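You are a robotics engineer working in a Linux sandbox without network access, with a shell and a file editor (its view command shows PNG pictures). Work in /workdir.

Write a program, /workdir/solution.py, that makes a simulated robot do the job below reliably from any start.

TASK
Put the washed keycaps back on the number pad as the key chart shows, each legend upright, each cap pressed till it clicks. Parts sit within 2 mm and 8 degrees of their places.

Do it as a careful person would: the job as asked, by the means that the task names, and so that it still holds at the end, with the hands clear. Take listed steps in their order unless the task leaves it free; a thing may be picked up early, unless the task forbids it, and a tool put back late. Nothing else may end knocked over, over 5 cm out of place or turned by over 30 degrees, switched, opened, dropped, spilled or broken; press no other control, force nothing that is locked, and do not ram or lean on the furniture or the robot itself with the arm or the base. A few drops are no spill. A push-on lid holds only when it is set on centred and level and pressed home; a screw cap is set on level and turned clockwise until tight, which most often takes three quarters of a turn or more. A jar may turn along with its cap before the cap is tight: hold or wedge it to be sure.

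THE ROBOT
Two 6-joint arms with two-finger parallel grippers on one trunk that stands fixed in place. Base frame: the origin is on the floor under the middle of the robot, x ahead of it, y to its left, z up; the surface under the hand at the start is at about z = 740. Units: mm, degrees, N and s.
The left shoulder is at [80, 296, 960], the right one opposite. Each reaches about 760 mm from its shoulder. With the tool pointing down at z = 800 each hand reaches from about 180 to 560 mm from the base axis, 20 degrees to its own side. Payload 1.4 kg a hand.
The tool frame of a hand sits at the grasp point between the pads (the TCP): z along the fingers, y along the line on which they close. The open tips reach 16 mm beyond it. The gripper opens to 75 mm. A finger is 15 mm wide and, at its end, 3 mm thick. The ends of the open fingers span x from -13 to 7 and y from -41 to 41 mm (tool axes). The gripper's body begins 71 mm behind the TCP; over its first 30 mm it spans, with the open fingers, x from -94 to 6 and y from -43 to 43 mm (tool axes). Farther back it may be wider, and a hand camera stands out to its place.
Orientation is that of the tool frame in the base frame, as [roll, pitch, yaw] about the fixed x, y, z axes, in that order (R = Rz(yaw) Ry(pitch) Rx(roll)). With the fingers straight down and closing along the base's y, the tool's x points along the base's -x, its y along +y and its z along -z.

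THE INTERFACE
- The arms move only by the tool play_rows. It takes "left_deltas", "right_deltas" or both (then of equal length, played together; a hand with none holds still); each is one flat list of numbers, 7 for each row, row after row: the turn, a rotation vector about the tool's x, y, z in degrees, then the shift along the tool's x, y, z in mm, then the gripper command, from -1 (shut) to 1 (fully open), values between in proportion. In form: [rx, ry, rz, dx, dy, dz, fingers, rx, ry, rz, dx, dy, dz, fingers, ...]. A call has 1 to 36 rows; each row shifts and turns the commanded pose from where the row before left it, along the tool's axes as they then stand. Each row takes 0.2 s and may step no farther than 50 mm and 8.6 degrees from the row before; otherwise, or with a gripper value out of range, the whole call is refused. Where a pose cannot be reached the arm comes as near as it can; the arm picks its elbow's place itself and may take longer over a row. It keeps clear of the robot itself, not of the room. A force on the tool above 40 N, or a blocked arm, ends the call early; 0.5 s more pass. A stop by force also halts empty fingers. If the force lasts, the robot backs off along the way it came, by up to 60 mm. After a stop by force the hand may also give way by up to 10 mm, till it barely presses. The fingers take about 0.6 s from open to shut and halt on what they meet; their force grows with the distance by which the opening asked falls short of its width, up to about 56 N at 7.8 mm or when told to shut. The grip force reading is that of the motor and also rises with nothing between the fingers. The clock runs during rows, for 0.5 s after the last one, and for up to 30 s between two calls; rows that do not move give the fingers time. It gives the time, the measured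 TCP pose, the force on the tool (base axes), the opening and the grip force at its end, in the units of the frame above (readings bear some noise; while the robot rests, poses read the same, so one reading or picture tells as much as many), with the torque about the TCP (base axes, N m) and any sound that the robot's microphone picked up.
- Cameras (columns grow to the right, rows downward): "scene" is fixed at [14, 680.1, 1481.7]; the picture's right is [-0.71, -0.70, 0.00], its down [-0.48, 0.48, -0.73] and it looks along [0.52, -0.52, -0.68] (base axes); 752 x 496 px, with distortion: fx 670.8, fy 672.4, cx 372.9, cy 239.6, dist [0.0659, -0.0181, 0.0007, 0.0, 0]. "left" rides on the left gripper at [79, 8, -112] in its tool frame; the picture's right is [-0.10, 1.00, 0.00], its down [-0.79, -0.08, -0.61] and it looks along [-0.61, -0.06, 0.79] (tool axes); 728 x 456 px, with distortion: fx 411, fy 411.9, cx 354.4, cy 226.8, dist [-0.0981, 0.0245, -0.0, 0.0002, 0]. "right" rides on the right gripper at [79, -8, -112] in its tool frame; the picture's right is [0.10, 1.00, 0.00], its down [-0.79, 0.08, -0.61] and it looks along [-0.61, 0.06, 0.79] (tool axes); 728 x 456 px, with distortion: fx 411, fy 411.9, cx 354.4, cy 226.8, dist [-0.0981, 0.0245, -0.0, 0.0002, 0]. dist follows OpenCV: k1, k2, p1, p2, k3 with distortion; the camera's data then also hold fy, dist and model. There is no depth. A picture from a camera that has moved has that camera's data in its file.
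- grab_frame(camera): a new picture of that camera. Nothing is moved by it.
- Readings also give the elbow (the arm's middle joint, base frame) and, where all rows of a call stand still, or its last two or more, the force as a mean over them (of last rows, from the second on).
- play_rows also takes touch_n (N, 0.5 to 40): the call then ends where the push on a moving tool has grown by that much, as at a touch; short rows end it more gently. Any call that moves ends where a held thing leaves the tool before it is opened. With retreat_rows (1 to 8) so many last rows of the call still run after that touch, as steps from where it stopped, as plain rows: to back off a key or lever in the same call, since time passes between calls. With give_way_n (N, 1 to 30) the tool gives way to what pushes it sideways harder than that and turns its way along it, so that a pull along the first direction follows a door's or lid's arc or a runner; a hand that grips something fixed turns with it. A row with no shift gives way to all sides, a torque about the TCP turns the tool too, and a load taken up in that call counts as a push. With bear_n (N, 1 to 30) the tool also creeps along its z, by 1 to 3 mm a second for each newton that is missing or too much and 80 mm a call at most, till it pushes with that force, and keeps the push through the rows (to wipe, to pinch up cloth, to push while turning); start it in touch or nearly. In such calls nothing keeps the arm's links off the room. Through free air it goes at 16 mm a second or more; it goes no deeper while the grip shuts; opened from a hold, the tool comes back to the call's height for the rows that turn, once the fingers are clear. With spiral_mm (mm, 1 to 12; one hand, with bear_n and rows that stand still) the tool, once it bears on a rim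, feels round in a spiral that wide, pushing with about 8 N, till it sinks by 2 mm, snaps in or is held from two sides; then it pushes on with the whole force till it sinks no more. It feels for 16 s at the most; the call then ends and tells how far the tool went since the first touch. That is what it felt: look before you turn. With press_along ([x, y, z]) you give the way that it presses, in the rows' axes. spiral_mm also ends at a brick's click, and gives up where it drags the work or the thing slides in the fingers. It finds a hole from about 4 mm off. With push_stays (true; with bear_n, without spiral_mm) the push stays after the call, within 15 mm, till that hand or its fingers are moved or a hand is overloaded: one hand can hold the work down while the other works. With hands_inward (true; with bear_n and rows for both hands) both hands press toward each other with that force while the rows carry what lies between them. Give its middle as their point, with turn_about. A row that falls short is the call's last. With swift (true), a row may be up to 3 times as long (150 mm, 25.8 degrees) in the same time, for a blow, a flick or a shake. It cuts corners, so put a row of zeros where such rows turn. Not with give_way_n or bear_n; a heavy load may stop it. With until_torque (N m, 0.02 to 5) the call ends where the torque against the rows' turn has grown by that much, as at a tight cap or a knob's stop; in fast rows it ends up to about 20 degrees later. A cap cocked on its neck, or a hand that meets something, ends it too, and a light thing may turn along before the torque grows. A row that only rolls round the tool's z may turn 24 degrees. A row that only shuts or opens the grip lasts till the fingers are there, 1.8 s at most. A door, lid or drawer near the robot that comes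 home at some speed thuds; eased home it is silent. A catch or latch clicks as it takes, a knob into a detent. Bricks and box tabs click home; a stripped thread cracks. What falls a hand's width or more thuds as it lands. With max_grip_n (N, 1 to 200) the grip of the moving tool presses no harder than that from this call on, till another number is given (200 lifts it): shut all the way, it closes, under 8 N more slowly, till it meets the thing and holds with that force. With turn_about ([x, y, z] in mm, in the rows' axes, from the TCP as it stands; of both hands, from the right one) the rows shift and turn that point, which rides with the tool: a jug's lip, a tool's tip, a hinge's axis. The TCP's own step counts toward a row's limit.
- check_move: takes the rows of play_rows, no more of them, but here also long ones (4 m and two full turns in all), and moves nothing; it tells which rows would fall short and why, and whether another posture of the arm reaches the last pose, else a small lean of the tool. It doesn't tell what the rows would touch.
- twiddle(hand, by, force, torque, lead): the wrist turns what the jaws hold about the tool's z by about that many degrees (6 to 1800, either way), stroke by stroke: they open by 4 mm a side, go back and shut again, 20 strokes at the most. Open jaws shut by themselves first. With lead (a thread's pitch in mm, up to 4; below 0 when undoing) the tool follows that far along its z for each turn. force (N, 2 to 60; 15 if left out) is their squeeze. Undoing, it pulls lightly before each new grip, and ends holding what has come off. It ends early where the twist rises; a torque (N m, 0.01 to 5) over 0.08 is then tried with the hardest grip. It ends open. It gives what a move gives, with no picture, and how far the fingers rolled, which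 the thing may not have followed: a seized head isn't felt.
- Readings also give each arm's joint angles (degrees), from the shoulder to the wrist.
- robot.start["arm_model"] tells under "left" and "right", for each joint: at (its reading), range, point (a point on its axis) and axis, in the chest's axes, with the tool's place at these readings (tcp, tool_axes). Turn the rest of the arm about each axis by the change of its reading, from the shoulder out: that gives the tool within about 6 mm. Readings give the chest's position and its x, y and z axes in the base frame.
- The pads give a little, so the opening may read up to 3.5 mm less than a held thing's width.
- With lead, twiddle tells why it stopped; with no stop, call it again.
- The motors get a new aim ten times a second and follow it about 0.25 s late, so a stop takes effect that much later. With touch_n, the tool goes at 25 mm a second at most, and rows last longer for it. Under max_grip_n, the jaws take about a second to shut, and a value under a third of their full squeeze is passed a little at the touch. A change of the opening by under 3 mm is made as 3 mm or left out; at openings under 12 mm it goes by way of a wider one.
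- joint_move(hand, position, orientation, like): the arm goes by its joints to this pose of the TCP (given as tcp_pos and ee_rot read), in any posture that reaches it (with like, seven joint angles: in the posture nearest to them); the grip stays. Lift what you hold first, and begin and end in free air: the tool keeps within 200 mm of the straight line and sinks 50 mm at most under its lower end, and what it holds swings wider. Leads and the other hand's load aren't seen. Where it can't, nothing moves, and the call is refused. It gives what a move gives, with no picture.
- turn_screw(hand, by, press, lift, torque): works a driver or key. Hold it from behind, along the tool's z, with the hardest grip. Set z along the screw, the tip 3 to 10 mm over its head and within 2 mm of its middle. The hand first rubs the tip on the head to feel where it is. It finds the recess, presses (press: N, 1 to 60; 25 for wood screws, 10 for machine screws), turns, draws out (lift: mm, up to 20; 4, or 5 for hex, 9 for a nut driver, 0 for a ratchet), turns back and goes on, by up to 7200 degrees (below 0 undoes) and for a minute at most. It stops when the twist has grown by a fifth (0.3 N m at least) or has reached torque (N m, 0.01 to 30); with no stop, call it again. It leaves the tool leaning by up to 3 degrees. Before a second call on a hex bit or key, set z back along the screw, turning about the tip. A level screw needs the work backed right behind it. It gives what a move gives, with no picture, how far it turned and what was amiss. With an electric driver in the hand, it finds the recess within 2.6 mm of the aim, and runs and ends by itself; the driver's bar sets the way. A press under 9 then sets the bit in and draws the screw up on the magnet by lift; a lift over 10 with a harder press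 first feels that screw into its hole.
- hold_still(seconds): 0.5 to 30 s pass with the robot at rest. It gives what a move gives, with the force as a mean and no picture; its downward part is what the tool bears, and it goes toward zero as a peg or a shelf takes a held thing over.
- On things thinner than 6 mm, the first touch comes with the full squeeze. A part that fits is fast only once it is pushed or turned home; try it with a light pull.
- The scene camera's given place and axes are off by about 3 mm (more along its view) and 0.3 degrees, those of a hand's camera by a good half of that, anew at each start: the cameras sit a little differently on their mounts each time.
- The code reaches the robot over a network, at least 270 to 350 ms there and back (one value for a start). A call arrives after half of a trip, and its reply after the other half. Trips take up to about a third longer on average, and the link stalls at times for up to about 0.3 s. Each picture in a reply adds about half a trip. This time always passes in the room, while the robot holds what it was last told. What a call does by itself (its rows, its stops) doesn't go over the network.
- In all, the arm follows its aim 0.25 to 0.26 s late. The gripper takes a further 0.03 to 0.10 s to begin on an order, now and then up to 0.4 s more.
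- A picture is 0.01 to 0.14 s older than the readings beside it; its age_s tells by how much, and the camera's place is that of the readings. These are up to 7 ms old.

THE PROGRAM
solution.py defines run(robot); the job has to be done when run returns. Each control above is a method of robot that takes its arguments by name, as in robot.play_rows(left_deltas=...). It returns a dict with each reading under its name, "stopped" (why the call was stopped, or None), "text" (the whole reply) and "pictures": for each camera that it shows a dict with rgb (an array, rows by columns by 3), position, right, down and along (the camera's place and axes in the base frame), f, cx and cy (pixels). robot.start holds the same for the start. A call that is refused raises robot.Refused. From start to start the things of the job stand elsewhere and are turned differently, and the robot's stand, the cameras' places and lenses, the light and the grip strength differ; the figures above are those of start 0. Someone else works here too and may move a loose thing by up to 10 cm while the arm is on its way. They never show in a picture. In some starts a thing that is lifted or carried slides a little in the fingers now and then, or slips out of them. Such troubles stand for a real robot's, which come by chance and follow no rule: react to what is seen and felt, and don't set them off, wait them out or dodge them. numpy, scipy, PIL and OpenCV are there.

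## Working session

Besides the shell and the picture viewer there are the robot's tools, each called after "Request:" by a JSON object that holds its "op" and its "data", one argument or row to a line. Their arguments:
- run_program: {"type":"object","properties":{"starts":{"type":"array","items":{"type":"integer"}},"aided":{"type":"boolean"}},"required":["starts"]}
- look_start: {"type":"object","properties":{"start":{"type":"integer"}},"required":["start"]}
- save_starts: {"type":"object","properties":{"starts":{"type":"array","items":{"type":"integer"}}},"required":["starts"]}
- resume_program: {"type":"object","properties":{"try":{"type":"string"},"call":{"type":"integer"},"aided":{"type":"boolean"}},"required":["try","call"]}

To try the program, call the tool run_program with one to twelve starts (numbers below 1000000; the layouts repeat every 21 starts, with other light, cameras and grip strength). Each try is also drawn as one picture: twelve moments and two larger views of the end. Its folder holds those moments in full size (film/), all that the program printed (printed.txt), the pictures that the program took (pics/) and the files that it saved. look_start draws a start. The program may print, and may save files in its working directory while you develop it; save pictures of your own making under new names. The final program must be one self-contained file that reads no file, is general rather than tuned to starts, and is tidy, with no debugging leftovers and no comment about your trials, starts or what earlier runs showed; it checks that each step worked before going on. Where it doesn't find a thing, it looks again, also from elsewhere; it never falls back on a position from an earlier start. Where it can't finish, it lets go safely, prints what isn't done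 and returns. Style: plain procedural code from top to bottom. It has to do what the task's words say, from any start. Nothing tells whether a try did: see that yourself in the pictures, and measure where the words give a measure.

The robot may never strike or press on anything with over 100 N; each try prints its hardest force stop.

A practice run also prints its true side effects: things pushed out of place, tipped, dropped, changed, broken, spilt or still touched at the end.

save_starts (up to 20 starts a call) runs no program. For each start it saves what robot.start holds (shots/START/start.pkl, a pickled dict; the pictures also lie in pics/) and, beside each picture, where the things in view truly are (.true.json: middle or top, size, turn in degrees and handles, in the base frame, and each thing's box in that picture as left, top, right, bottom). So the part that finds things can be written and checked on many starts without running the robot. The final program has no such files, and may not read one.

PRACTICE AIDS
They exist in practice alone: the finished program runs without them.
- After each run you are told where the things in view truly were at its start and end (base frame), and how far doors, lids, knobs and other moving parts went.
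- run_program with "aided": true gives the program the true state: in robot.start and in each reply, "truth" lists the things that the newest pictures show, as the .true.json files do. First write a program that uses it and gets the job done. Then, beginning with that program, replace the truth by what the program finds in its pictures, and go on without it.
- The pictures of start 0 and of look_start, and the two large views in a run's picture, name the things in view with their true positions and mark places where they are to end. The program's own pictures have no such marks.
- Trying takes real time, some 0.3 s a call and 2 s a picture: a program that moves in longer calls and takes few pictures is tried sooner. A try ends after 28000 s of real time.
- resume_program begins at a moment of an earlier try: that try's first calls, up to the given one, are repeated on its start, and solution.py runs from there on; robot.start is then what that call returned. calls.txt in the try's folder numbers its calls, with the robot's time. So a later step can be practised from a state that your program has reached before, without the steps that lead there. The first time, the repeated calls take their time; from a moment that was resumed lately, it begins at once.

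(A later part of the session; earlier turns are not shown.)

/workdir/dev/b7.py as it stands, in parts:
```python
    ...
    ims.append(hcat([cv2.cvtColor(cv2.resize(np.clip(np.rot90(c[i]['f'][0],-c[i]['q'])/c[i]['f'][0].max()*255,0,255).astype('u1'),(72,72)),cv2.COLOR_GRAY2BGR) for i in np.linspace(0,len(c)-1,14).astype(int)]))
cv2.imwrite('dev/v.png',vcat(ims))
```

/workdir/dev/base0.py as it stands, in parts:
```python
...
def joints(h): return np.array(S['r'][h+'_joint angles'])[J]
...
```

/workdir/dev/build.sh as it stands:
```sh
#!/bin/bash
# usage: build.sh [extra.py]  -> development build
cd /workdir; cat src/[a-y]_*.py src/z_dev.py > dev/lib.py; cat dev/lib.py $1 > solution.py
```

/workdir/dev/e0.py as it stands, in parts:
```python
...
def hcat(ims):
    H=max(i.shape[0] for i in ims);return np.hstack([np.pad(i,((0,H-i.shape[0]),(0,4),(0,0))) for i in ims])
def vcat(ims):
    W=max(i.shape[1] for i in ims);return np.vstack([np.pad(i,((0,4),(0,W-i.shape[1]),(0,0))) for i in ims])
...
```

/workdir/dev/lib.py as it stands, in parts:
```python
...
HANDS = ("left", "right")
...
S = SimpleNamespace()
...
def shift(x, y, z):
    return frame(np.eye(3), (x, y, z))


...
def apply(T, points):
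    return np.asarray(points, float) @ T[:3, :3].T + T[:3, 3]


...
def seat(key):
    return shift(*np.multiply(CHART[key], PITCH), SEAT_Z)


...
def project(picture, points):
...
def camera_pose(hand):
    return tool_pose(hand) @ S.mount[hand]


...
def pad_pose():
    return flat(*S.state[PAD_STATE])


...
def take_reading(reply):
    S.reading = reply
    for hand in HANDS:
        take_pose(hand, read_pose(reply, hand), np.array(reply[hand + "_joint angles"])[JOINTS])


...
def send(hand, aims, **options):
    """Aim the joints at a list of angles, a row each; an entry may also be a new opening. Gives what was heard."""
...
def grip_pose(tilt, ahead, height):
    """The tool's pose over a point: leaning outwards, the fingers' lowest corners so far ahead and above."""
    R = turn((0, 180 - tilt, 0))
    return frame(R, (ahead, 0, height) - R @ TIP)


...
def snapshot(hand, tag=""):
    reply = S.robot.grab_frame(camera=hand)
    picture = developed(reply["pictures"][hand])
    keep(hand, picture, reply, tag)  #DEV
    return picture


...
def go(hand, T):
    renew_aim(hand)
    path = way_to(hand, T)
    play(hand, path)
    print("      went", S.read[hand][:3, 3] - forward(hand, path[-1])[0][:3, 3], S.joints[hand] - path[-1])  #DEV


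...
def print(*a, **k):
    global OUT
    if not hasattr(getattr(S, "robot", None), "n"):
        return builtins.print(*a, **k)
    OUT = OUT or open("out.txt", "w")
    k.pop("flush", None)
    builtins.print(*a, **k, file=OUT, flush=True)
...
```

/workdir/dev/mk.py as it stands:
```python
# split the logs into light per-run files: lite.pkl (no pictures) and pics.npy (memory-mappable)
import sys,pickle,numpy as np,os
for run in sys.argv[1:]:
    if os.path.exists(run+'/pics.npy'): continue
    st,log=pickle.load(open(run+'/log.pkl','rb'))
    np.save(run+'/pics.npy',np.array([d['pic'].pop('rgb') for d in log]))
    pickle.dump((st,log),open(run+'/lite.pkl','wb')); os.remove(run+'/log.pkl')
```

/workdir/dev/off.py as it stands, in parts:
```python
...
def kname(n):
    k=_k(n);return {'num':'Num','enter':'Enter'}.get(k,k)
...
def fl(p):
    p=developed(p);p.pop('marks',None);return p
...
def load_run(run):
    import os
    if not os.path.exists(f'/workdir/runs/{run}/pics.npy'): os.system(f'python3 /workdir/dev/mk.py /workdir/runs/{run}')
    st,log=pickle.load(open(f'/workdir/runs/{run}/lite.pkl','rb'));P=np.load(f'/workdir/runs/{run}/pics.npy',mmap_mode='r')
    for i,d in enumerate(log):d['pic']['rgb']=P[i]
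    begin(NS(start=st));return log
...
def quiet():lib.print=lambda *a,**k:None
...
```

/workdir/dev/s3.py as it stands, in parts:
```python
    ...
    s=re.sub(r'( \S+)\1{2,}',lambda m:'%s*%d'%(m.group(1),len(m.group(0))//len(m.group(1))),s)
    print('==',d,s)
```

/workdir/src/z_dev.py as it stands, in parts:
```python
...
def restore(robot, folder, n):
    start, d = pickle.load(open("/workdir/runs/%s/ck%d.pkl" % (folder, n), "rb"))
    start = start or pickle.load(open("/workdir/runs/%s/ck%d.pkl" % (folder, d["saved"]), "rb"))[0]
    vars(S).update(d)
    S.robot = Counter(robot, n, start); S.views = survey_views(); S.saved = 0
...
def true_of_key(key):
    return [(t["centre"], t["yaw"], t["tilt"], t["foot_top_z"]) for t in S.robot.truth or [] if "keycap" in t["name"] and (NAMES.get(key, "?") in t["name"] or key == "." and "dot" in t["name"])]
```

```bash
cd /workdir; sed -i "s/^    print('==',d,s)/    s=re.sub(r'\\\\n(\\\\S+) \\\\S* hv\\\\(\\\\w,\\\\d+,\\\\d+\\\\)( a| a a)? G\\\\S+ R( o|\\\\*\\\\d)* OK (?=\\\\n|\$)',r'[\\\\1] ',s+' ');s=re.sub(r'\\\\n(\\\\S+) \\\\S* hv\\\\(\\\\w,\\\\d+,\\\\d+\\\\)( a| a a)? G\\\\S+ R DOWN (?=\\\\n|\\\\[)',r'(\\\\1) ',s)\n    print('==',d,s)/" dev/s3.py; python3 dev/s3.py runs/028_start{0,1,2,3,4,5} | cut -c1-260
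```

```text
== runs/028_start0 search E6 
- 410,136,746/t0 hv(l,0,28) a G8.4/8.3 R STOP DROPPED([387,164,748],121,102, lose 
- 387,164,748/t102 hv(r,90,20) lose E14 lose E12 
* 479,14,746/t0 hv(l,0,28) a G9.3/8.8 R o R o OK E4 
/ 377,325,746/t0 hv(l,270,28) a a G8.8/7.8 R o o OK E1 
Num 635,254,746/t0 hv(l,0,28) a G8.0/7.3 R DOWN R E1 
Num 452,235,746/t0 hv(l,90,28) a G8.2/8.3 R o o c20 OK E2 
9 354,164,746/t0 hv(l,270,20) a a G7.3/7.3 R DOWN E2 
9 416,120,746/t0 hv(l,90,28) E2 
9 416,120,746/t0 hv(l,90,28) a a G9.7/9.3 R o o OK E2 
8 533,415,746/t0 hv(l,0,28) a G8.9/8.8 R STOP DROPPED([584,240,748],-110,102, lose E8 
8 584,240,748/t102 hv(l,270,28) a*3 
- 387,164,748/t102 hv(l,270,28) E2 
8 584,240,748/t102 hv(l,270,28) lose E3 
7 592,-151,746/t0 hv(r,0,28) a G8.1/7.8 R DOWN E4 
7 482,1,746/t0 hv(l,180,28) a G9.3/9.3 R o*3 OK E3 
6 453,396,746/t0 hv(l,270,28) a G9.2/7.8 R o o OK E2 
8 584,240,748/t102 hv(l,0,28) lose E2 
8 584,240,748/t102 hv(l,0,28) lose E3 
5 565,-191,746/t0 hv(r,0,20) a G8.6/7.8 R DOWN E3 
5 481,4,746/t0 hv(l,270,28) a a G9.8/9.3 R o o OK E3 
4 642,459,746/t0 hv(l,0,45) a G7.0/5.8 R DOWN R E2 
8 584,240,748/t102 hv(l,270,28) E3 
4 485,297,746/t0 hv(l,90,28) a G9.2/9.3 R o o OK E3 
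Enter 513,242,746/t0 hv(l,0,28) a G8.5/10.5 R a G8.0/8.8 R o o NOT o o OK E3 
3 542,310,746/t0 hv(l,270,28) a G9.1/8.8 R o o OK E3 
2 518,38,746/t0 hv(l,270,28) a G8.7/8.8 R o o c20 OK E2 
8 584,240,748/t102 hv(l,270,36) E3 
1 352,258,746/t0 hv(l,0,28) a*7 E3 
1 352,258,746/t0 hv(l,0,28) a a G8.7/8.3 R o o c20 OK E3 
.  hv(l,270,36) a G9.3/9.3 R a a G9.5/9.8 R a a G9.6/9.8 R a G7.5/7.8 R DOWN R E3 
.  hv(l,270,28) a G9.3/8.8 R a G9.7/8.8 R a G9.2/8.8 R o o OK E25 search E10 
8 584,240,748/t102 hv(l,270,28) 
- 387,164,748/t102 hv(l,270,28) lose 
== runs/028_start1 search E9 [-] 
* 357,375,746/t0 hv(l,0,20) a*3 G7.2/6.3 R DOWN [*] [/] 
Num 363,133,746/t0 hv(l,270,28) a*3 G9.9/9.8 R o*3 OK 
+ 454,-62,746/t0 hv(l,180,28) a a G8.2/8.3 R a G9.7/9.8 R o o OK (9) 
9 479,-29,746/t0 hv(l,270,28) a G8.1/7.5 R a G9.7/9.0 R o o OK 
8 558,226,746/t0 hv(l,270,28) a*3 G8.2/8.3 R o o OK (7) [7] 
6 501,267,746/t0 hv(l,270,28) a G8.4/8.3 R o o c20 OK 
5 639,-176,746/t0 hv(r,0,35) lose E19 
4 600,226,746/t0 hv(l,270,28) a G7.4/7.0 R DOWN E4 
4 450,211,746/t0 hv(l,180,28) a G9.9/9.8 R o o OK E1 
Enter 514,376,746/t0 hv(l,180,28) a G8.9/9.0 R o*3 OK E2 
3 441,10,746/t0 hv(l,0,28) a G8.8/8.3 R o o OK E1 
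2 549,-28,746/t0 hv(r,0,36) a G9.4/9.8 R o*3 OK E1 
1 505,223,746/t0 hv(l,180,20) a G8.3/7.5 R search a G8.8/8.3 R DOWN search E1 
1 478,209,746/t0 hv(l,180,28) a G9.0/8.3 R o o c20 OK E1 
.  hv(r,270,20) a G7.6/7.0 R DOWN E1 
.  hv(l,180,28) a a G8.6/8.3 R a G8.6/8.3 R a G8.9/9.0 R o o OK?FT E1 
0 523,-145,746/t0 hv(r,0,36) a G9.1/9.6 R o o STOP c20 OK?FT 
== runs/028_start2 search E5 [-] (*) [*] 
/  hv(l,0,41) a G6.9/6.3 R DOWN R 
/ 486,208,746/t0 hv(l,0,28) a G8.1/7.8 R a G8.6/8.5 R o o OK 
Num 536,195,746/t0 hv(l,0,20) a G7.4/7.0 R DOWN R [Num] (+) [+] [9] (8) [8] (7) (7) [7] [6] 
5 462,-39,746/t0 hv(l,180,28) a*4 G9.8/10.0 R o o OK (4) 
4 391,180,746/t0 hv(l,180,28) a a G8.2/7.8 R a G9.3/9.3 R o o OK (Enter) 
Enter 451,151,746/t0 hv(l,0,28) a G8.9/10.0 R o*3 c20 OK [3] (2) [2] 
1 361,334,746/t0 hv(l,270,28) a*3 G7.9/7.8 R a G8.7/7.8 R o o OK 
.  hv(r,0,28) a a G9.4/10.0 R R DOWN [.] 
0 481,-262,746/t0 hv(r,180,28) a a G9.2/8.9 R o NOT o NOT o o NOT o o NOT o NOT DOWN 
0 424,126,746/t0 hv(l,0,28) a G8.6/8.4 R o NOT o NOT o*3 c20 OK 
== runs/028_start3 search E8 (-) [-] (*) [*] [/] [Num] (+) [+] 
9 388,112,746/t0 hv(l,270,28) a*4 G8.6/7.8 R o o OK 
8 391,293,746/t0 hv(l,270,28) hv(l,270,28) 
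8 391,293,746/t0 hv(l,270,45) 
8 391,293,746/t0 hv(l,0,28) 
8 391,293,746/t0 hv(l,270,28) 
8 391,293,746/t0 hv(l,270,28) 
8 391,293,746/t0 hv(l,270,28) 
8 391,293,746/t0 hv(l,0,28) 
8 391,293,746/t0 hv(l,270,28) E21 
7 579,-160,746/t0 hv(r,0,28) a G8.0/6.8 R DOWN E1 
7 482,-61,746/t0 hv(l,0,28) a*3 G9.3/9.3 R o*3 OK E2 
6 713,331,746/t0 hv(l,270,45) a a G6.8/5.3 R DOWN lose E1 
6 486,148,746/t0 hv(l,270,28) a G8.9/8.5 R o o c20 OK E1 
5 323,-33,746/t0 hv(l,0,20) a G8.8/8.5 R o o OK E1 
4 581,267,746/t0 hv(l,270,20) a G7.4/6.8 R DOWN E1 
4 483,147,746/t0 hv(l,180,28) a G9.0/9.3 R o o OK E1 
Enter 477,269,746/t0 hv(l,0,28) a a G9.0/10.3 R o o OK E1 
3 561,195,746/t0 hv(l,0,20) a G8.6/8.5 R DOWN E1 
3 481,150,746/t0 hv(l,90,28) a G9.8/10.3 R o o OK E1 
2 565,-72,746/t0 hv(r,0,32) a G9.2/9.3 R o o OK E1 
1 544,307,746/t0 hv(l,0,28) a G9.0/9.3 R o o OK E1 
.  hv(r,0,28) a G9.0/8.5 R o*3 OK E1 
0 355,-139,746/t0 hv(r,0,28) a G8.8/8.4 R o*3 c20 OK?FT 
== runs/028_start4 search E6 
- 372,-184,746/t0 hv(r,0,36) a G9.4/8.8 R a G9.5/9.5 R a G9.6/8.8 R a G9.6/8.8 R a G9.9/9.5 R a G9.4/8.8 R DOWN R 
- 423,-30,746/t0 hv(l,0,36) a a G8.9/7.3 R a G10.4/9.5 R a*3 G10.2/9.5 R DOWN R 
- 423,-32,746/t0 hv(l,0,36) a G9.5/8.8 R a G9.7/8.8 R a G9.2/8.8 R a G9.4/8.8 R a G9.3/8.0 R a G9.6/9.5 R DOWN R 
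- 423,-31,746/t0 hv(l,0,36) a G9.5/8.8 R a G9.7/9.5 R a G9.9/9.5 R a G9.8/8.8 R a G9.6/8.8 R a G9.4/8.8 R DOWN R 
- 424,-31,746/t0 hv(l,0,36) a a G8.8/8.0 R a G9.6/8.8 R a*3 G9.4/8.8 R DOWN R 
- 423,-32,746/t0 hv(l,0,36) a G9.4/8.8 R a G9.5/8.8 R a G9.2/8.8 R a G9.4/8.8 R a G8.9/8.8 R a G9.3/8.8 R DOWN R 
- 422,-32,746/t0 hv(l,0,36) a a G8.3/7.3 R a G10.0/8.8 R a a G10.3/9.5 R a G9.6/8.8 R DOWN R 
- 425,-32,746/t0 hv(l,0,36) a a G8.4/7.3 R a G9.1/8.0 R a G8.9/7.3 R a*3 G10.9/9.5 R DOWN R E20 
* 535,205,746/t0 hv(l,270,20) a G7.8/6.5 R DOWN E1 
* 480,207,746/t0 hv(l,180,32) a G9.0/8.8 R STOP DROPPED([552,68,769],-136,46, lose E10 
/ 331,266,746/t0 hv(l,0,32) a G9.5/10.5 R o*4 NOT o o NOT o o NOT o o NOT o o NOT DOWN E2 
/ 423,61,746/t0 hv(l,0,32) a a G9.1/8.0 R a G9.1/8.8 R a G10.2/8.8 R o*3 NOT o o NOT o*3 NOT o o NOT o o NOT DOWN E2 
/ 421,63,746/t0 hv(l,0,32) a a G9.4/8.8 R o o NOT o o R o NOT DOWN R E2 
/ 419,65,746/t0 hv(l,0,32) a G9.1/9.5 R STOP DROPPED([453,15,748],16,102, lose E12 
+ 318,-90,746/t0 hv(l,180,28) a a G9.5/9.5 R STOP DROPPED([550,16,765],-168,144, lose E11 
9 474,-54,746/t0 hv(r,90,20) a G7.1/7.3 R DOWN E5 
9 480,-58,746/t0 hv(l,90,32) a G9.5/9.5 R o*3 NOT o*3 NOT o o NOT o o NOT o o OK E5 
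8 421,127,746/t0 hv(r,0,28) a G7.9/5.5 R DOWN E5 
8 420,57,746/t0 hv(l,180,28) a G9.4/9.5 R o R o NOT DOWN R E5 
8 420,61,746/t0 hv(l,0,28) 
== runs/028_start5 search E5 lose E3 
- 422,153,746/t0 hv(r,90,36) hv(l,0,20) a G6.0/5.3 R DOWN [-] 
* 312,193,746/t0 hv(l,0,20) lose a a G8.1/7.0 R DOWN 
* 419,125,746/t0 hv(l,90,28) a G9.5/9.5 R o*3 NOT o*3 OK 
/ 580,132,746/t0 hv(l,0,28) a G8.4/7.8 R a a 
/ 572,139,746/t0 hv(l,0,28) 
/ 572,139,746/t0 hv(l,0,28) 
/ 572,139,746/t0 hv(l,0,28) 
/ 572,139,746/t0 hv(l,0,28) 
/ 572,139,746/t0 hv(l,0,28) 
/ 572,139,746/t0 hv(l,0,28) 
/ 572,139,746/t0 hv(l,0,28) E24 
Num 584,174,746/t0 hv(l,0,20) a G7.9/7.0 R DOWN R E2 
Num 480,152,746/t0 hv(l,90,28) a a G9.2/9.5 R o*3 OK E1 
+ 519,-232,746/t0 hv(r,0,36) a a G9.2/8.3 R o o OK E1 
9 291,90,746/t0 hv(r,0,36) a a G8.4/7.8 R a G9.1/8.8 R DOWN E1 
9 426,94,746/t0 hv(l,0,28) a G8.5/8.3 R o o OK E1 
8 456,-49,746/t0 hv(l,270,28) a a G8.7/9.3 R o o OK E1 
7 492,-179,746/t0 hv(r,0,20) a G6.8/6.3 R DOWN E1 
7 481,-59,746/t0 hv(l,0,28) a G8.9/9.3 R o o OK E1 
6 604,329,746/t0 hv(l,270,28) a G9.6/9.5 R o*3 OK E1 
5 600,-146,746/t0 hv(r,270,36) a G9.8/10.5 R search lose DOWN search E8 
5 484,-57,746/t0 hv(l,0,28) a a G8.6/8.8 R o o OK E2 
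4 409,30,746/t0 hv(l,0,20) a G7.0/5.3 R DOWN E1 
4 420,28,746/t0 hv(l,90,28) a a G8.7/7.8 R o o OK E1 
Enter 574,412,746/t0 hv(l,180,28) a G9.3/9.5 R o*4 OK E1 
3 417,-73,746/t0 hv(r,0,20) a G8.1/6.3 R DOWN E1 
3 423,-63,746/t0 hv(l,180,28) a G8.3/7.8 R a G8.6/8.8 R o o R o NOT DOWN R E1 
3 420,28,746/t0 hv(l,0,28) a G9.0/7.8 R o*3 OK E1 
2 548,236,746/t0 hv(l,180,20) a G6.5/6.3 R DOWN E1 
2 483,150,746/t0 hv(l,90,28) a a G8.2/7.8 R a G8.7/8.8 R o o OK E1 
1 343,18,746/t0 hv(l,180,28) a a G9.3/9.5 R o NOT o o OK?FT E1 
.  hv(l,270,36) a*3 G8.9/8.3 R a G8.7/8.8 R a a G9.0/9.3 R DOWN R E1 
. 484,-62,746/t0 hv(l,270,28) search 
```

```bash
cd /workdir && python3 dev/s3.py runs/028_start{6,7,9,10,11,12} | grep -v "^\S* \S* hv(.,[0-9]*,[0-9]*) a\( a\)\? G\S* R \(DOWN\|o o OK\|o\*3 OK\|o o c20 OK\) E[0-9] $" | cut -c1-220
```

```text
== runs/028_start6 search E4 lose E5 (-) 
- 417,31,746/t0 hv(l,180,28) a a G8.8/10.0 R a G7.6/7.3 R a G9.6/9.3 R o*3 NOT o o NOT o o OK 
* 351,299,746/t0 hv(l,270,28) ! a a G9.1/8.8 R search o*3 OK (/) [/] [Num] (+) 
+ 452,2,746/t0 hv(l,180,28) lose a G8.4/8.3 R a G9.4/8.3 R a G9.3/8.8 R a G9.3/8.8 R a G9.1/8.8 R a G9.5/8.8 R DOWN R 
+ 451,2,746/t0 hv(l,180,28) a*4 G8.4/8.3 R a G8.2/8.3 R a G8.2/8.3 R DOWN R [+] (9) 
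9 357,245,746/t0 hv(l,90,28) a*3 G8.4/8.8 R o*3 OK [8] 
7 590,-125,746/t0 hv(r,0,28) a*3 G7.8/8.3 R DOWN [7] 
6 625,62,746/t0 hv(r,0,48) 
6 625,62,746/t0 hv(r,0,48) a G7.1/10.0 R 
6 625,61,746/t0 hv(r,0,48) 
6 625,61,746/t0 hv(r,0,48) a G7.6/6.5 R DOWN R [6] [5] [4] (Enter) 
Enter 479,420,746/t0 hv(l,0,28) a G8.5/10.0 R a G8.2/8.8 R o o OK (3) [3] (2) [2] (1) [1] (.) 
.  hv(l,180,28) a G8.8/8.8 R a G9.0/8.8 R a G9.0/8.8 R a G9.0/8.8 R a G9.0/8.8 R a G9.1/8.8 
== runs/028_start7 search E15 (-) [-] [*] 
/ 334,292,746/t0 hv(l,0,28) a*7 
/ 334,292,746/t0 hv(l,0,28) a*6 G8.2/8.0 R DOWN [/] 
Num 560,278,746/t0 hv(l,0,20) a G8.1/9.0 R DOWN STOP DROPPED([447,269,746],128,180, lose E2 
Num 447,269,746/t180 hv(l,0,28) lose E14 
+ 405,158,746/t0 hv(l,180,28) a*5 G7.8/8.0 R o o OK 
Num 447,269,746/t180 hv(l,0,28) lose E3 
8 307,217,746/t0 hv(l,0,20) a*7 G6.8/6.0 R DOWN E1 
3 360,77,746/t0 hv(l,270,28) a G9.1/9.0 R STOP DROPPED([499,-5,746],-54,180, lose E5 
Num 447,269,746/t180 hv(l,0,28) lose E6 
.  hv(r,270,28) a*3 G6.8/6.0 R DOWN R E1 lose E2 
5 482,60,746/t0 hv(l,180,28) a a G9.0/9.0 R o o search OK E2 
3 499,-5,746/t180 hv(l,270,28) lose E3 
.  hv(l,0,28) lose a G8.6/8.0 R a G9.3/9.0 R o o OK?FT E3 
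0 400,215,746/t0 hv(l,180,28) a G8.7/8.6 R o o OK?FT E2 
3 499,-5,746/t180 hv(l,270,28) 
== runs/028_start9 search E27 
/ 434,89,746/t0 hv(l,0,28) a G8.6/8.3 R a G8.9/8.3 R o o OK E1 
Num 449,152,746/t0 hv(l,90,28) a G8.3/7.8 R a G8.7/8.3 R o o NOT o o OK E1 
+ 338,-201,746/t0 hv(r,0,32) a*3 G8.0/7.3 R a a G8.9/8.3 R o*3 OK E1 
6 585,368,746/t0 hv(l,270,24) a a G9.7/11.0 R a G8.8/8.8 R o*3 OK E1 
1 423,29,746/t0 hv(l,90,28) a G8.4/7.8 R a G9.4/8.8 R o o OK E1 
.  hv(l,270,28) a G9.2/8.3 R o o OK?FT E1 
0 581,-224,746/t0 hv(r,180,28) a a G8.5/9.1 R o*3 c20 OK?FT 
== runs/028_start10 search search E1 lose E2 lose E5 
- 427,-74,746/t0 hv(r,0,32) a*6 G8.6/8.8 R o o STOP c20 OK 
* 489,326,746/t0 hv(l,0,20) a*4 G8.1/8.5 R DOWN R 
* 483,207,746/t0 hv(l,90,28) a G9.3/9.3 R STOP DROPPED([569,128,746],-16,180, lose E27 
/ 372,14,746/t0 hv(l,270,28) a a G9.4/9.3 R STOP DROPPED([449,6,748],88,102, lose E8 
Num 578,151,746/t0 hv(l,270,41) search a search a G7.9/6.8 R DOWN search R search E1 
/ 449,6,748/t102 hv(l,270,28) E2 
+ 423,-121,746/t0 hv(l,0,28) a G8.5/8.5 R a G8.3/8.5 R a G9.1/8.5 R o o OK E2 
9  hv(l,270,28) a*6 G8.8/8.5 R o*3 OK E1 
/ 449,6,748/t102 hv(l,270,28) E2 
/ 449,6,748/t102 hv(l,270,28) E2 
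7 389,-46,746/t0 hv(r,90,36) a a G9.6/10.0 R a G9.2/9.3 R a a G7.8/7.5 R a G10.0/10.8 R DOWN lose E2 
7 391,-32,746/t0 hv(l,90,28) a*3 G9.6/9.5 R o o OK E1 
/ 449,6,748/t102 hv(l,270,28) 
* 569,128,746/t180 hv(l,270,28) E1 
/ 449,6,748/t102 hv(l,270,28) 
* 569,128,746/t180 hv(l,270,32) lose E2 
6 449,167,746/t0 hv(r,0,32) a G8.3/6.8 R a G9.7/9.5 R o o OK E1 
/ 449,6,748/t102 hv(l,270,28) E1 
/ 449,6,748/t102 hv(l,270,32) lose E2 
4 653,254,746/t0 hv(l,270,35) a G6.8/5.5 R DOWN R E2 
2 329,31,746/t0 hv(l,180,28) a G8.6/7.3 R a a G10.9/11.3 R a G8.2/6.8 R a*3 E2 
2 330,30,746/t0 hv(l,180,28) a a G8.7/8.8 R 
== runs/028_start11 search E13 [-] [*] [/] [Num] (+) 
+ 421,-60,746/t0 hv(l,180,28) a 
+ 421,-60,746/t0 hv(l,270,28) 
+ 421,-60,746/t0 hv(l,180,28) hv(l,180,28) a G9.6/8.0 R a G9.7/8.3 R o o OK (9) [9] (8) 
8 482,-60,746/t0 hv(l,180,28) a G8.8/8.5 R STOP DROPPED([480,-52,746],-16,180, lose E1 
8 480,-52,746/t180 hv(l,270,28) lose E1 
8 480,-52,746/t180 hv(l,270,28) lose E2 
8 480,-52,746/t180 hv(l,270,28) lose E13 (7) 
8 480,-52,746/t180 hv(l,270,28) lose E1 
5  hv(r,270,36) a a G9.2/9.0 R o o OK E4 [4] 
8 480,-52,746/t180 hv(l,270,28) lose E1 
Enter 583,384,746/t0 hv(l,0,28) lose a a G9.2/10.0 R o*4 OK 
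8 480,-52,746/t180 hv(l,270,28) lose E1 
3 612,130,746/t0 hv(l,0,28) a G8.1/2.5 R DOWN R E1 
3 422,58,746/t0 hv(r,90,28) a G8.4/7.8 R a G9.2/9.3 R o*3 OK E2 
1 448,151,746/t0 hv(l,180,28) a G9.4/9.5 R STOP DROPPED([485,83,764],2,102, lose E9 
.  hv(r,0,41) a G7.6/7.8 R DOWN R E3 
.  hv(l,270,28) a a G8.1/8.0 R o o OK?FT E3 
0 499,-166,746/t0 hv(r,180,28) a G9.1/9.6 R o*4 NOT R o*3 NOT R o DOWN R E3 
0 418,121,746/t0 hv(r,0,28) a G8.4/7.9 R o*5 NOT o o NOT o o NOT o o NOT DOWN E3 
0 422,124,746/t0 hv(r,0,28) a G9.1/9.1 R o o NOT o R o NOT o R o NOT DOWN R E3 
0 446,153,746/t0 hv(l,0,28) a G8.9/8.4 R o o R o NOT DOWN R E3 
0 475,154,746/t0 hv(l,0,28) a G9.3/8.6 R o o R o NOT DOWN R E3 
0 476,153,746/t0 hv(l,0,28) a G9.3/8.9 R o R o NOT DOWN R E3 
0 472,153,746/t0 hv(l,0,28) a G9.1/8.9 R 
== runs/028_start12 search E8 lose 
- 501,-48,746/t0 hv(r,90,32) a*3 G8.7/9.3 R o o OK (*) 
* 481,358,746/t0 hv(l,180,28) a G9.0/9.3 R o o NOT o o OK 
/ 576,231,746/t0 hv(l,0,28) a a G9.1/8.0 R R o o OK 
Num  hv(l,0,28) a G9.1/10.0 R a G7.6/8.8 R DOWN 
Num 453,237,746/t0 hv(l,270,28) a G8.3/7.3 R a*5 G8.5/7.0 R DOWN 
Num 453,239,746/t0 hv(l,270,28) a*7 
Num 453,239,746/t0 hv(l,270,28) a G9.5/9.0 R o o NOT o o OK [+] [9] [8] 
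7 651,-200,746/t0 hv(r,270,41) a*3 G8.4/8.8 R DOWN [7] [6] [5] [4] 
Enter 415,175,746/t0 hv(r,0,36) a*3 G8.9/9.0 R o o OK 
3 394,-254,746/t0 hv(r,270,20) a*3 G6.1/5.3 R DOWN 
3 449,-91,746/t0 hv(l,180,28) a G8.3/7.5 R a G9.3/7.5 R a G10.1/10.0 R o*3 OK (2) 
2 421,176,746/t0 hv(l,180,28) a G9.1/9.3 R o o OK E19 
0 424,101,746/t0 hv(r,0,28) a G9.2/9.1 R o o c20 OK 
```

```bash
cd /workdir && for s in 0 4 10 11 7; do grep -h -B6 "DROPPED" runs/028_start$s/out.txt | grep "^   #\|DROPPED" | sed 's/aim-q \[[^]]*\]//; s/the commanded pose.*//' | cut -c1-170 | grep -B2 DROPPED; done
```

```text
   #29 t 72 l  8 rows p [404.4, 125.0, 783.8]  F [2.6, -1.4, -1.0] w 14.3 21.6 
   #30 t 75 l 23 rows p [469.1, 101.6, 817.9]  F [-1.1, -0.1, 0.5] w 0.0 9.1 ['stopped in row 11 (left hand): the held thing left the tool; 
   DROPPED - [([387.0, 164.0, 748.0], 121.0, 102, [738.0, 758.0])]
   #270 t 620 l  8 rows p [537.4, 419.5, 794.5]  F [3.1, 1.7, -0.8] w 14.1 21.3 
   #271 t 624 l 16 rows p [540.4, 165.6, 819.8]  F [-0.1, -0.3, -0.5] w 0.0 28.0 ['stopped in row 12 (left hand): the held thing left the tool; 
   DROPPED 8 [([584.0, 240.0, 748.0], -110.0, 102, [738.0, 758.0])]
   #438 t 812 l  8 rows p [477.9, 212.9, 778.6]  F [1.8, -0.5, -0.4] w 14.1 23.6 
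   #439 t 817 l 20 rows p [559.4, 56.4, 808.8]  F [-3.2, 1.7, -0.6] w 0.0 38.2 ['stopped in row 16 (left hand): the held thing left the tool; 
   DROPPED * [([552.0, 68.0, 769.0], -136.0, 46, [756.0, 783.0])]
   #669 t 1266 l  8 rows p [422.7, 77.7, 776.3]  F [0.5, -1.7, -0.2] w 13.8 24.9 
   #670 t 1269 l 19 rows p [508.6, 64.0, 806.0]  F [-1.3, 0.6, 0.3] w 0.0 38.8 ['heard: thud', 'stopped in row 10 (left hand): the held thing left the tool; 
   DROPPED / [([453.0, 15.0, 748.0], 16.0, 102, [738.0, 758.0])]
   #707 t 1355 l  8 rows p [330.0, -68.3, 789.2]  F [-1.2, 0.9, -1.6] w 13.8 25.0 
   #708 t 1364 l 37 rows p [540.6, 33.6, 808.8]  F [1.1, -0.9, 2.4] w 0.0 38.8 ['stopped in row 36 (left hand): the held thing left the tool; 
   DROPPED + [([550.0, 16.0, 765.0], -168.0, 144, [755.0, 775.0])]
   #156 t 382 l  8 rows p [484.2, 205.7, 786.9]  F [1.4, -0.8, -0.2] w 13.9 22.2 ['stops so far: 1']
   #157 t 385 l 16 rows p [556.5, 57.8, 817.4]  F [-0.6, 0.8, -0.9] w 0.0 29.6 ['stops so far: 1', 'stopped in row 11 (left hand): the held thing left the tool; 
   DROPPED * [([569.0, 128.0, 746.0], -16.0, 180, [740.0, 752.0])]
   #230 t 554 l  8 rows p [371.3, 16.1, 786.2]  F [-0.3, -1.6, -1.0] w 13.9 21.9 ['stops so far: 1']
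   #231 t 557 l 16 rows p [478.2, 22.1, 810.7]  F [0.6, 0.4, 0.2] w 0.0 19.5 ['stops so far: 1', 'stopped in row 8 (left hand): the held thing left the tool; 
   DROPPED / [([449.0, 6.0, 748.0], 88.0, 102, [738.0, 758.0])]
   #259 t 590 l  8 rows p [478.5, -73.6, 797.0]  F [4.1, -3.7, 0.0] w 14.2 22.3 
   #260 t 594 l 20 rows p [528.5, 22.5, 829.3]  F [0.2, -0.2, 0.1] w 0.0 10.0 ['stopped in row 13 (left hand): the held thing left the tool; 
   DROPPED 8 [([480.0, -52.0, 746.0], -16.0, 180, [740.0, 752.0])]
   #540 t 1227 l  8 rows p [445.6, 148.0, 792.6]  F [0.9, 0.8, -1.4] w 13.8 21.9 
   #541 t 1231 l 18 rows p [497.8, 68.3, 822.1]  F [-0.1, 0.3, 0.1] w 0.0 34.2 ['stopped in row 16 (left hand): the held thing left the tool; 
   DROPPED 1 [([485.0, 83.0, 764.0], 2.0, 102, [754.0, 774.0])]
   #273 t 608 l  8 rows p [560.3, 279.0, 785.6]  F [3.3, -0.1, -0.5] w 14.0 20.9 
   #274 t 613 l 30 rows p [492.0, 252.2, 787.8]  F [1.7, 0.6, -0.6] w 0.0 23.0 ['stopped in row 20 (left hand): the held thing left the tool; 
   DROPPED Num [([447.0, 269.0, 746.0], 128.0, 180, [740.0, 752.0])]
   #576 t 1257 l  8 rows p [362.0, 79.2, 791.0]  F [2.0, -0.8, 0.4] w 14.0 21.6 
   #577 t 1261 l 22 rows p [445.8, 118.1, 810.3]  F [-0.2, -0.2, 0.2] w 0.0 30.1 ['stopped in row 12 (left hand): the held thing left the tool; 
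   DROPPED 3 [([499.0, -5.0, 746.0], -54.0, 180, [740.0, 752.0])]
```

```bash
cd /workdir && cat > dev/s4.py <<'E'
import sys,re,numpy as np
num=lambda s:np.array([float(x) for x in re.findall(r'-?\d+\.?\d*',s)])
for d in sys.argv[1:]:
    L=open(d+'/out.txt').read().split('\n');last=None;n=0;ev=[];lifts=0;prev=''
    for i,l in enumerate(L):
        if l.startswith('CAP'): key=l.split()[1]
        if 'GRIP h' in l: felt=l.split()[4];since=0
        if 'moved?' in l and 'None' not in l: ev.append('\n   %s #%s moved %s -> %s'%(key,call,l.split('moved?')[1][:90],L[i+1].strip()[6:100]))
        m=re.match(r'   #(\d+) t (\d+) (.) +(\d+) rows p \[(.*?)\].* w (\S+) (\S+)',l)
        if m:
            call=m.group(1);w,f=float(m.group(6)),float(m.group(7));p=num(m.group(5))
            if last and last[1]>15 and last[0]>9 and int(m.group(4))>1:
                since+=1;lifts+=since==1
                if abs(w-last[0])>0.45: ev.append('\n   %s #%s lift %d step %d rows %s felt %s w %.1f->%.1f moved %.0f'%(key,call,lifts,since,m.group(4),felt,last[0],w,np.linalg.norm(p-last[2])))
            last=w,f,p
    print(d,'lifts',lifts,*[e for e in ev if ' lift ' in e or '-m' in sys.argv[0]])
E
python3 dev/s4.py runs/028_start{0,1,2,3,4,5,6,7,9,10,11,12}
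```

```text
runs/028_start0 lifts 21 
   - #30 lift 1 step 2 rows 23 felt 8.3 w 14.3->0.0 moved 77 
   8 #271 lift 8 step 2 rows 16 felt 8.8 w 14.1->0.0 moved 255
runs/028_start1 lifts 22
runs/028_start2 lifts 29
runs/028_start3 lifts 23
runs/028_start4 lifts 19 
   * #439 lift 10 step 2 rows 20 felt 8.8 w 14.1->0.0 moved 179 
   / #670 lift 14 step 2 rows 19 felt 9.5 w 13.8->0.0 moved 92 
   + #708 lift 15 step 2 rows 37 felt 9.5 w 13.8->0.0 moved 235
runs/028_start5 lifts 25
runs/028_start6 lifts 28
runs/028_start7 lifts 24 
   Num #274 lift 6 step 2 rows 30 felt 9.0 w 14.0->0.0 moved 73 
   3 #577 lift 14 step 2 rows 22 felt 9.0 w 14.0->0.0 moved 94
runs/028_start9 lifts 22
runs/028_start10 lifts 22 
   * #157 lift 3 step 2 rows 16 felt 9.3 w 13.9->0.0 moved 167 
   / #231 lift 4 step 2 rows 16 felt 9.3 w 13.9->0.0 moved 110 
   4 #671 lift 16 step 1 rows 8 felt 5.5 w 15.4->13.8 moved 16
runs/028_start11 lifts 30 
   8 #260 lift 10 step 2 rows 20 felt 8.5 w 14.2->0.0 moved 113 
   1 #541 lift 21 step 2 rows 18 felt 9.5 w 13.8->0.0 moved 100
runs/028_start12 lifts 22
```

```bash
cd /workdir && cat >> src/z_dev.py <<'E'
def restore_at(robot, folder, n):
    import glob, re
    k = max(x for x in (int(re.findall(r"ck(\d+)", f)[0]) for f in glob.glob("/workdir/runs/%s/ck*.pkl" % folder)) if x <= n)
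    restore(robot, folder, k); S.robot.n = n
    if k < n:
        take_reading(robot.start); S.fresh = {h: 0 for h in HANDS}
        S.aim, S.aim_joints = dict(S.read), dict(S.joints)
        S.opening = {h: 0 if S.reading[h + "_finger_force"] > 3 else S.reading[h + "_width"] for h in HANDS}
        S.parked = {h for h in S.parked if S.read[h][2, 3] > 900}
E
cat > dev/x3.py <<'E'
def run(robot):
    restore_at(robot,"028_start0",29);hand="left"
    send(hand,[0,0,0,0,0],max_grip_n=FORCE)
    go(hand,pad_pose()@shift(0,0,25)@seat('-')@grip_pose(28,0,8.3))
    snapshot(hand);builtins.print(S.reading['left_width'],S.reading['left_finger_force'],S.reading['stopped'],S.read[hand][:3,3],true_of_key('-'))
E
(cat dev/x3.py; echo FORCE=6) > dev/x.py; bash dev/build.sh dev/x.py
```

```text
(no output)
```

Request:
{"op": "resume_program", "data": {
  "try": "028_start0",
  "call": 29,
  "aided": true
}}

```text
start 0: the program ran to its end; ended at 81 s after 4 calls; force stops 0; side effects: np minus is still touched; picture: runs/029_start0/film.png
truly, at the start (base frame, mm): num lock keycap middle [635.0, 254.0, 746.0], turned 15.0 degrees; slash keycap middle [377.0, 325.0, 746.0], turned 52.0 degrees; star keycap middle [479.0, 14.0, 746.0], turned -69.0 degrees; minus keycap middle [410.0, 136.0, 746.0], turned -19.0 degrees; digit seven keycap middle [592.0, -151.0, 746.0], turned 129.0 degrees; digit eight keycap middle [533.0, 415.0, 746.0], turned -42.0 degrees; digit nine keycap middle [354.0, 164.0, 746.0], turned 82.0 degrees; plus keycap middle [273.0, 6.0, 746.0], turned 119.0 degrees; digit four keycap middle [642.0, 459.0, 746.0], turned 68.0 degrees; digit five keycap middle [565.0, -191.0, 746.0], turned -156.0 degrees; digit six keycap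 middle [453.0, 396.0, 746.0], turned -145.0 degrees; digit one keycap middle [352.0, 258.0, 746.0], turned -70.0 degrees; digit two keycap middle [518.0, 38.0, 746.0], turned -160.0 degrees; digit three keycap middle [542.0, 310.0, 746.0], turned -102.0 degrees; enter keycap middle [513.0, 242.0, 746.0], turned -4.0 degrees; digit zero keycap middle [399.0, 227.0, 746.0], turned -49.0 degrees
truly, at the end (base frame, mm): num lock keycap middle [635.0, 254.0, 746.0], turned 15.0 degrees; slash keycap middle [377.0, 325.0, 746.0], turned 52.0 degrees; star keycap middle [479.0, 14.0, 746.0], turned -69.0 degrees; minus keycap middle [560.0, 120.0, 792.0], turned -91.0 degrees; digit seven keycap middle [592.0, -151.0, 746.0], turned 129.0 degrees; digit eight keycap middle [533.0, 415.0, 746.0], turned -42.0 degrees; digit nine keycap middle [354.0, 164.0, 746.0], turned 82.0 degrees; digit four keycap middle [642.0, 459.0, 746.0], turned 68.0 degrees; digit five keycap middle [565.0, -191.0, 746.0], turned -156.0 degrees; digit six keycap middle [453.0, 396.0, 746.0], turned -145.0 degrees; digit one keycap middle [352.0, 258.0, 746.0], turned -70.0 degrees; digit two keycap middle [518.0, 38.0, 746.0], turned -160.0 degrees; digit three keycap middle [542.0, 310.0, 746.0], turned -102.0 degrees; enter keycap middle [513.0, 242.0, 746.0], turned -4.0 degrees; digit zero keycap middle [399.0, 227.0, 746.0], turned -49.0 degrees; decimal point keycap middle [603.0, 10.0, 746.0], turned -142.0 degrees
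14.5 6.7 None [557.  115.4 819.8] [([560.0, 120.0, 792.0], -91.0, 5, [785.0, 799.0])]
```

```bash
cd /workdir && (cat dev/x3.py; echo FORCE=25) > dev/x.py; bash dev/build.sh dev/x.py
```

```text
(no output)
```

Request:
{"op": "resume_program", "data": {
  "try": "028_start0",
  "call": 29,
  "aided": false
}}

```text
start 0: the program ran to its end; ended at 81 s after 4 calls; force stops 0; side effects: np minus is still touched; picture: runs/030_start0/film.png
truly, at the start (base frame, mm): num lock keycap middle [635.0, 254.0, 746.0], turned 15.0 degrees; slash keycap middle [377.0, 325.0, 746.0], turned 52.0 degrees; star keycap middle [479.0, 14.0, 746.0], turned -69.0 degrees; minus keycap middle [410.0, 136.0, 746.0], turned -19.0 degrees; digit seven keycap middle [592.0, -151.0, 746.0], turned 129.0 degrees; digit eight keycap middle [533.0, 415.0, 746.0], turned -42.0 degrees; digit nine keycap middle [354.0, 164.0, 746.0], turned 82.0 degrees; plus keycap middle [273.0, 6.0, 746.0], turned 119.0 degrees; digit four keycap middle [642.0, 459.0, 746.0], turned 68.0 degrees; digit five keycap middle [565.0, -191.0, 746.0], turned -156.0 degrees; digit six keycap middle [453.0, 396.0, 746.0], turned -145.0 degrees; digit one keycap middle [352.0, 258.0, 746.0], turned -70.0 degrees; digit two keycap middle [518.0, 38.0, 746.0], turned -160.0 degrees; digit three keycap middle [542.0, 310.0, 746.0], turned -102.0 degrees; enter keycap middle [513.0, 242.0, 746.0], turned -4.0 degrees; digit zero keycap middle [399.0, 227.0, 746.0], turned -49.0 degrees
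truly, at the end (base frame, mm): num lock keycap middle [635.0, 254.0, 746.0], turned 15.0 degrees; slash keycap middle [377.0, 325.0, 746.0], turned 52.0 degrees; star keycap middle [479.0, 14.0, 746.0], turned -69.0 degrees; minus keycap middle [560.0, 121.0, 793.0], turned -92.0 degrees; digit seven keycap middle [592.0, -151.0, 746.0], turned 129.0 degrees; digit eight keycap middle [533.0, 415.0, 746.0], turned -42.0 degrees; digit nine keycap middle [354.0, 164.0, 746.0], turned 82.0 degrees; digit four keycap middle [642.0, 459.0, 746.0], turned 68.0 degrees; digit five keycap middle [565.0, -191.0, 746.0], turned -156.0 degrees; digit six keycap middle [453.0, 396.0, 746.0], turned -145.0 degrees; digit one keycap middle [352.0, 258.0, 746.0], turned -70.0 degrees; digit two keycap middle [518.0, 38.0, 746.0], turned -160.0 degrees; digit three keycap middle [542.0, 310.0, 746.0], turned -102.0 degrees; enter keycap middle [513.0, 242.0, 746.0], turned -4.0 degrees; digit zero keycap middle [399.0, 227.0, 746.0], turned -49.0 degrees; decimal point keycap middle [603.0, 10.0, 746.0], turned -142.0 degrees
truly, parts that move: decimal point switch stem slides from 0 (shut) to 3 (open) mm: -0 at the start, -0 to -0 on the way, -0 at the end; digit zero switch stem slides from 0 (shut) to 3 (open) mm: -0 at the start, -0 to -0 on the way, -0 at the end; minus switch stem slides from 0 (shut) to 3 (open) mm: -0 at the start, -0 to -0 on the way, -0 at the end; star switch stem slides from 0 (shut) to 3 (open) mm: -0 at the start, -0 to -0 on the way, -0 at the end
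14.3 21.9 None [556.7 115.4 819.8] []
```

```bash
cd /workdir && cat > dev/t1.py <<'E'
import sys; sys.path.insert(0,'dev')
from off import *
quiet();ims=[]
for run in ['028_start%d'%s for s in (4,11,0,7,10)]:
    log=load_run(run);best={}
    for d in log:
        h=d['h'];S.state=d['state'];S.mount[h]=d['mount'];S.read[h]=d['read'];S.joints[h]=d['q'];cam=camera_pose(h)
        for t in d['truth']:
            if 'keycap' in t['name'] and t['tilt']>30:
                P=apply(inv(cam),t['centre']);u=project(d['pic'],P)
                if 70<u[0]<650 and 60<u[1]<390 and P[2]>0: best.setdefault((t['name'],t['tilt']//20),[]).append((norm(P),d,u,t))
    for k,v in best.items():
        v.sort(key=lambda x:x[0])
        for dist,d,u,t in [v[0],v[len(v)//3]]:
            r=int(411*28/dist);p=fl(d['pic']);im=cv2.getRectSubPix(np.clip(p['rgb'][:,:,::-1]*1.25,0,255).astype('u1'),(2*r,2*r),tuple(u))
            im=cv2.resize(im,(170,170),interpolation=cv2.INTER_CUBIC);cv2.putText(im,'%s %s t%d d%d'%(run[9:],kname(t['name']),t['tilt'],dist),(2,12),0,0.42,(0,255,255));ims.append(im)
cv2.imwrite('dev/v.png',vcat([hcat(ims[i:i+7]) for i in range(0,len(ims),7)]))
E
rm -f dev/v.png; python3 dev/t1.py
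```

```text
(no output)
```

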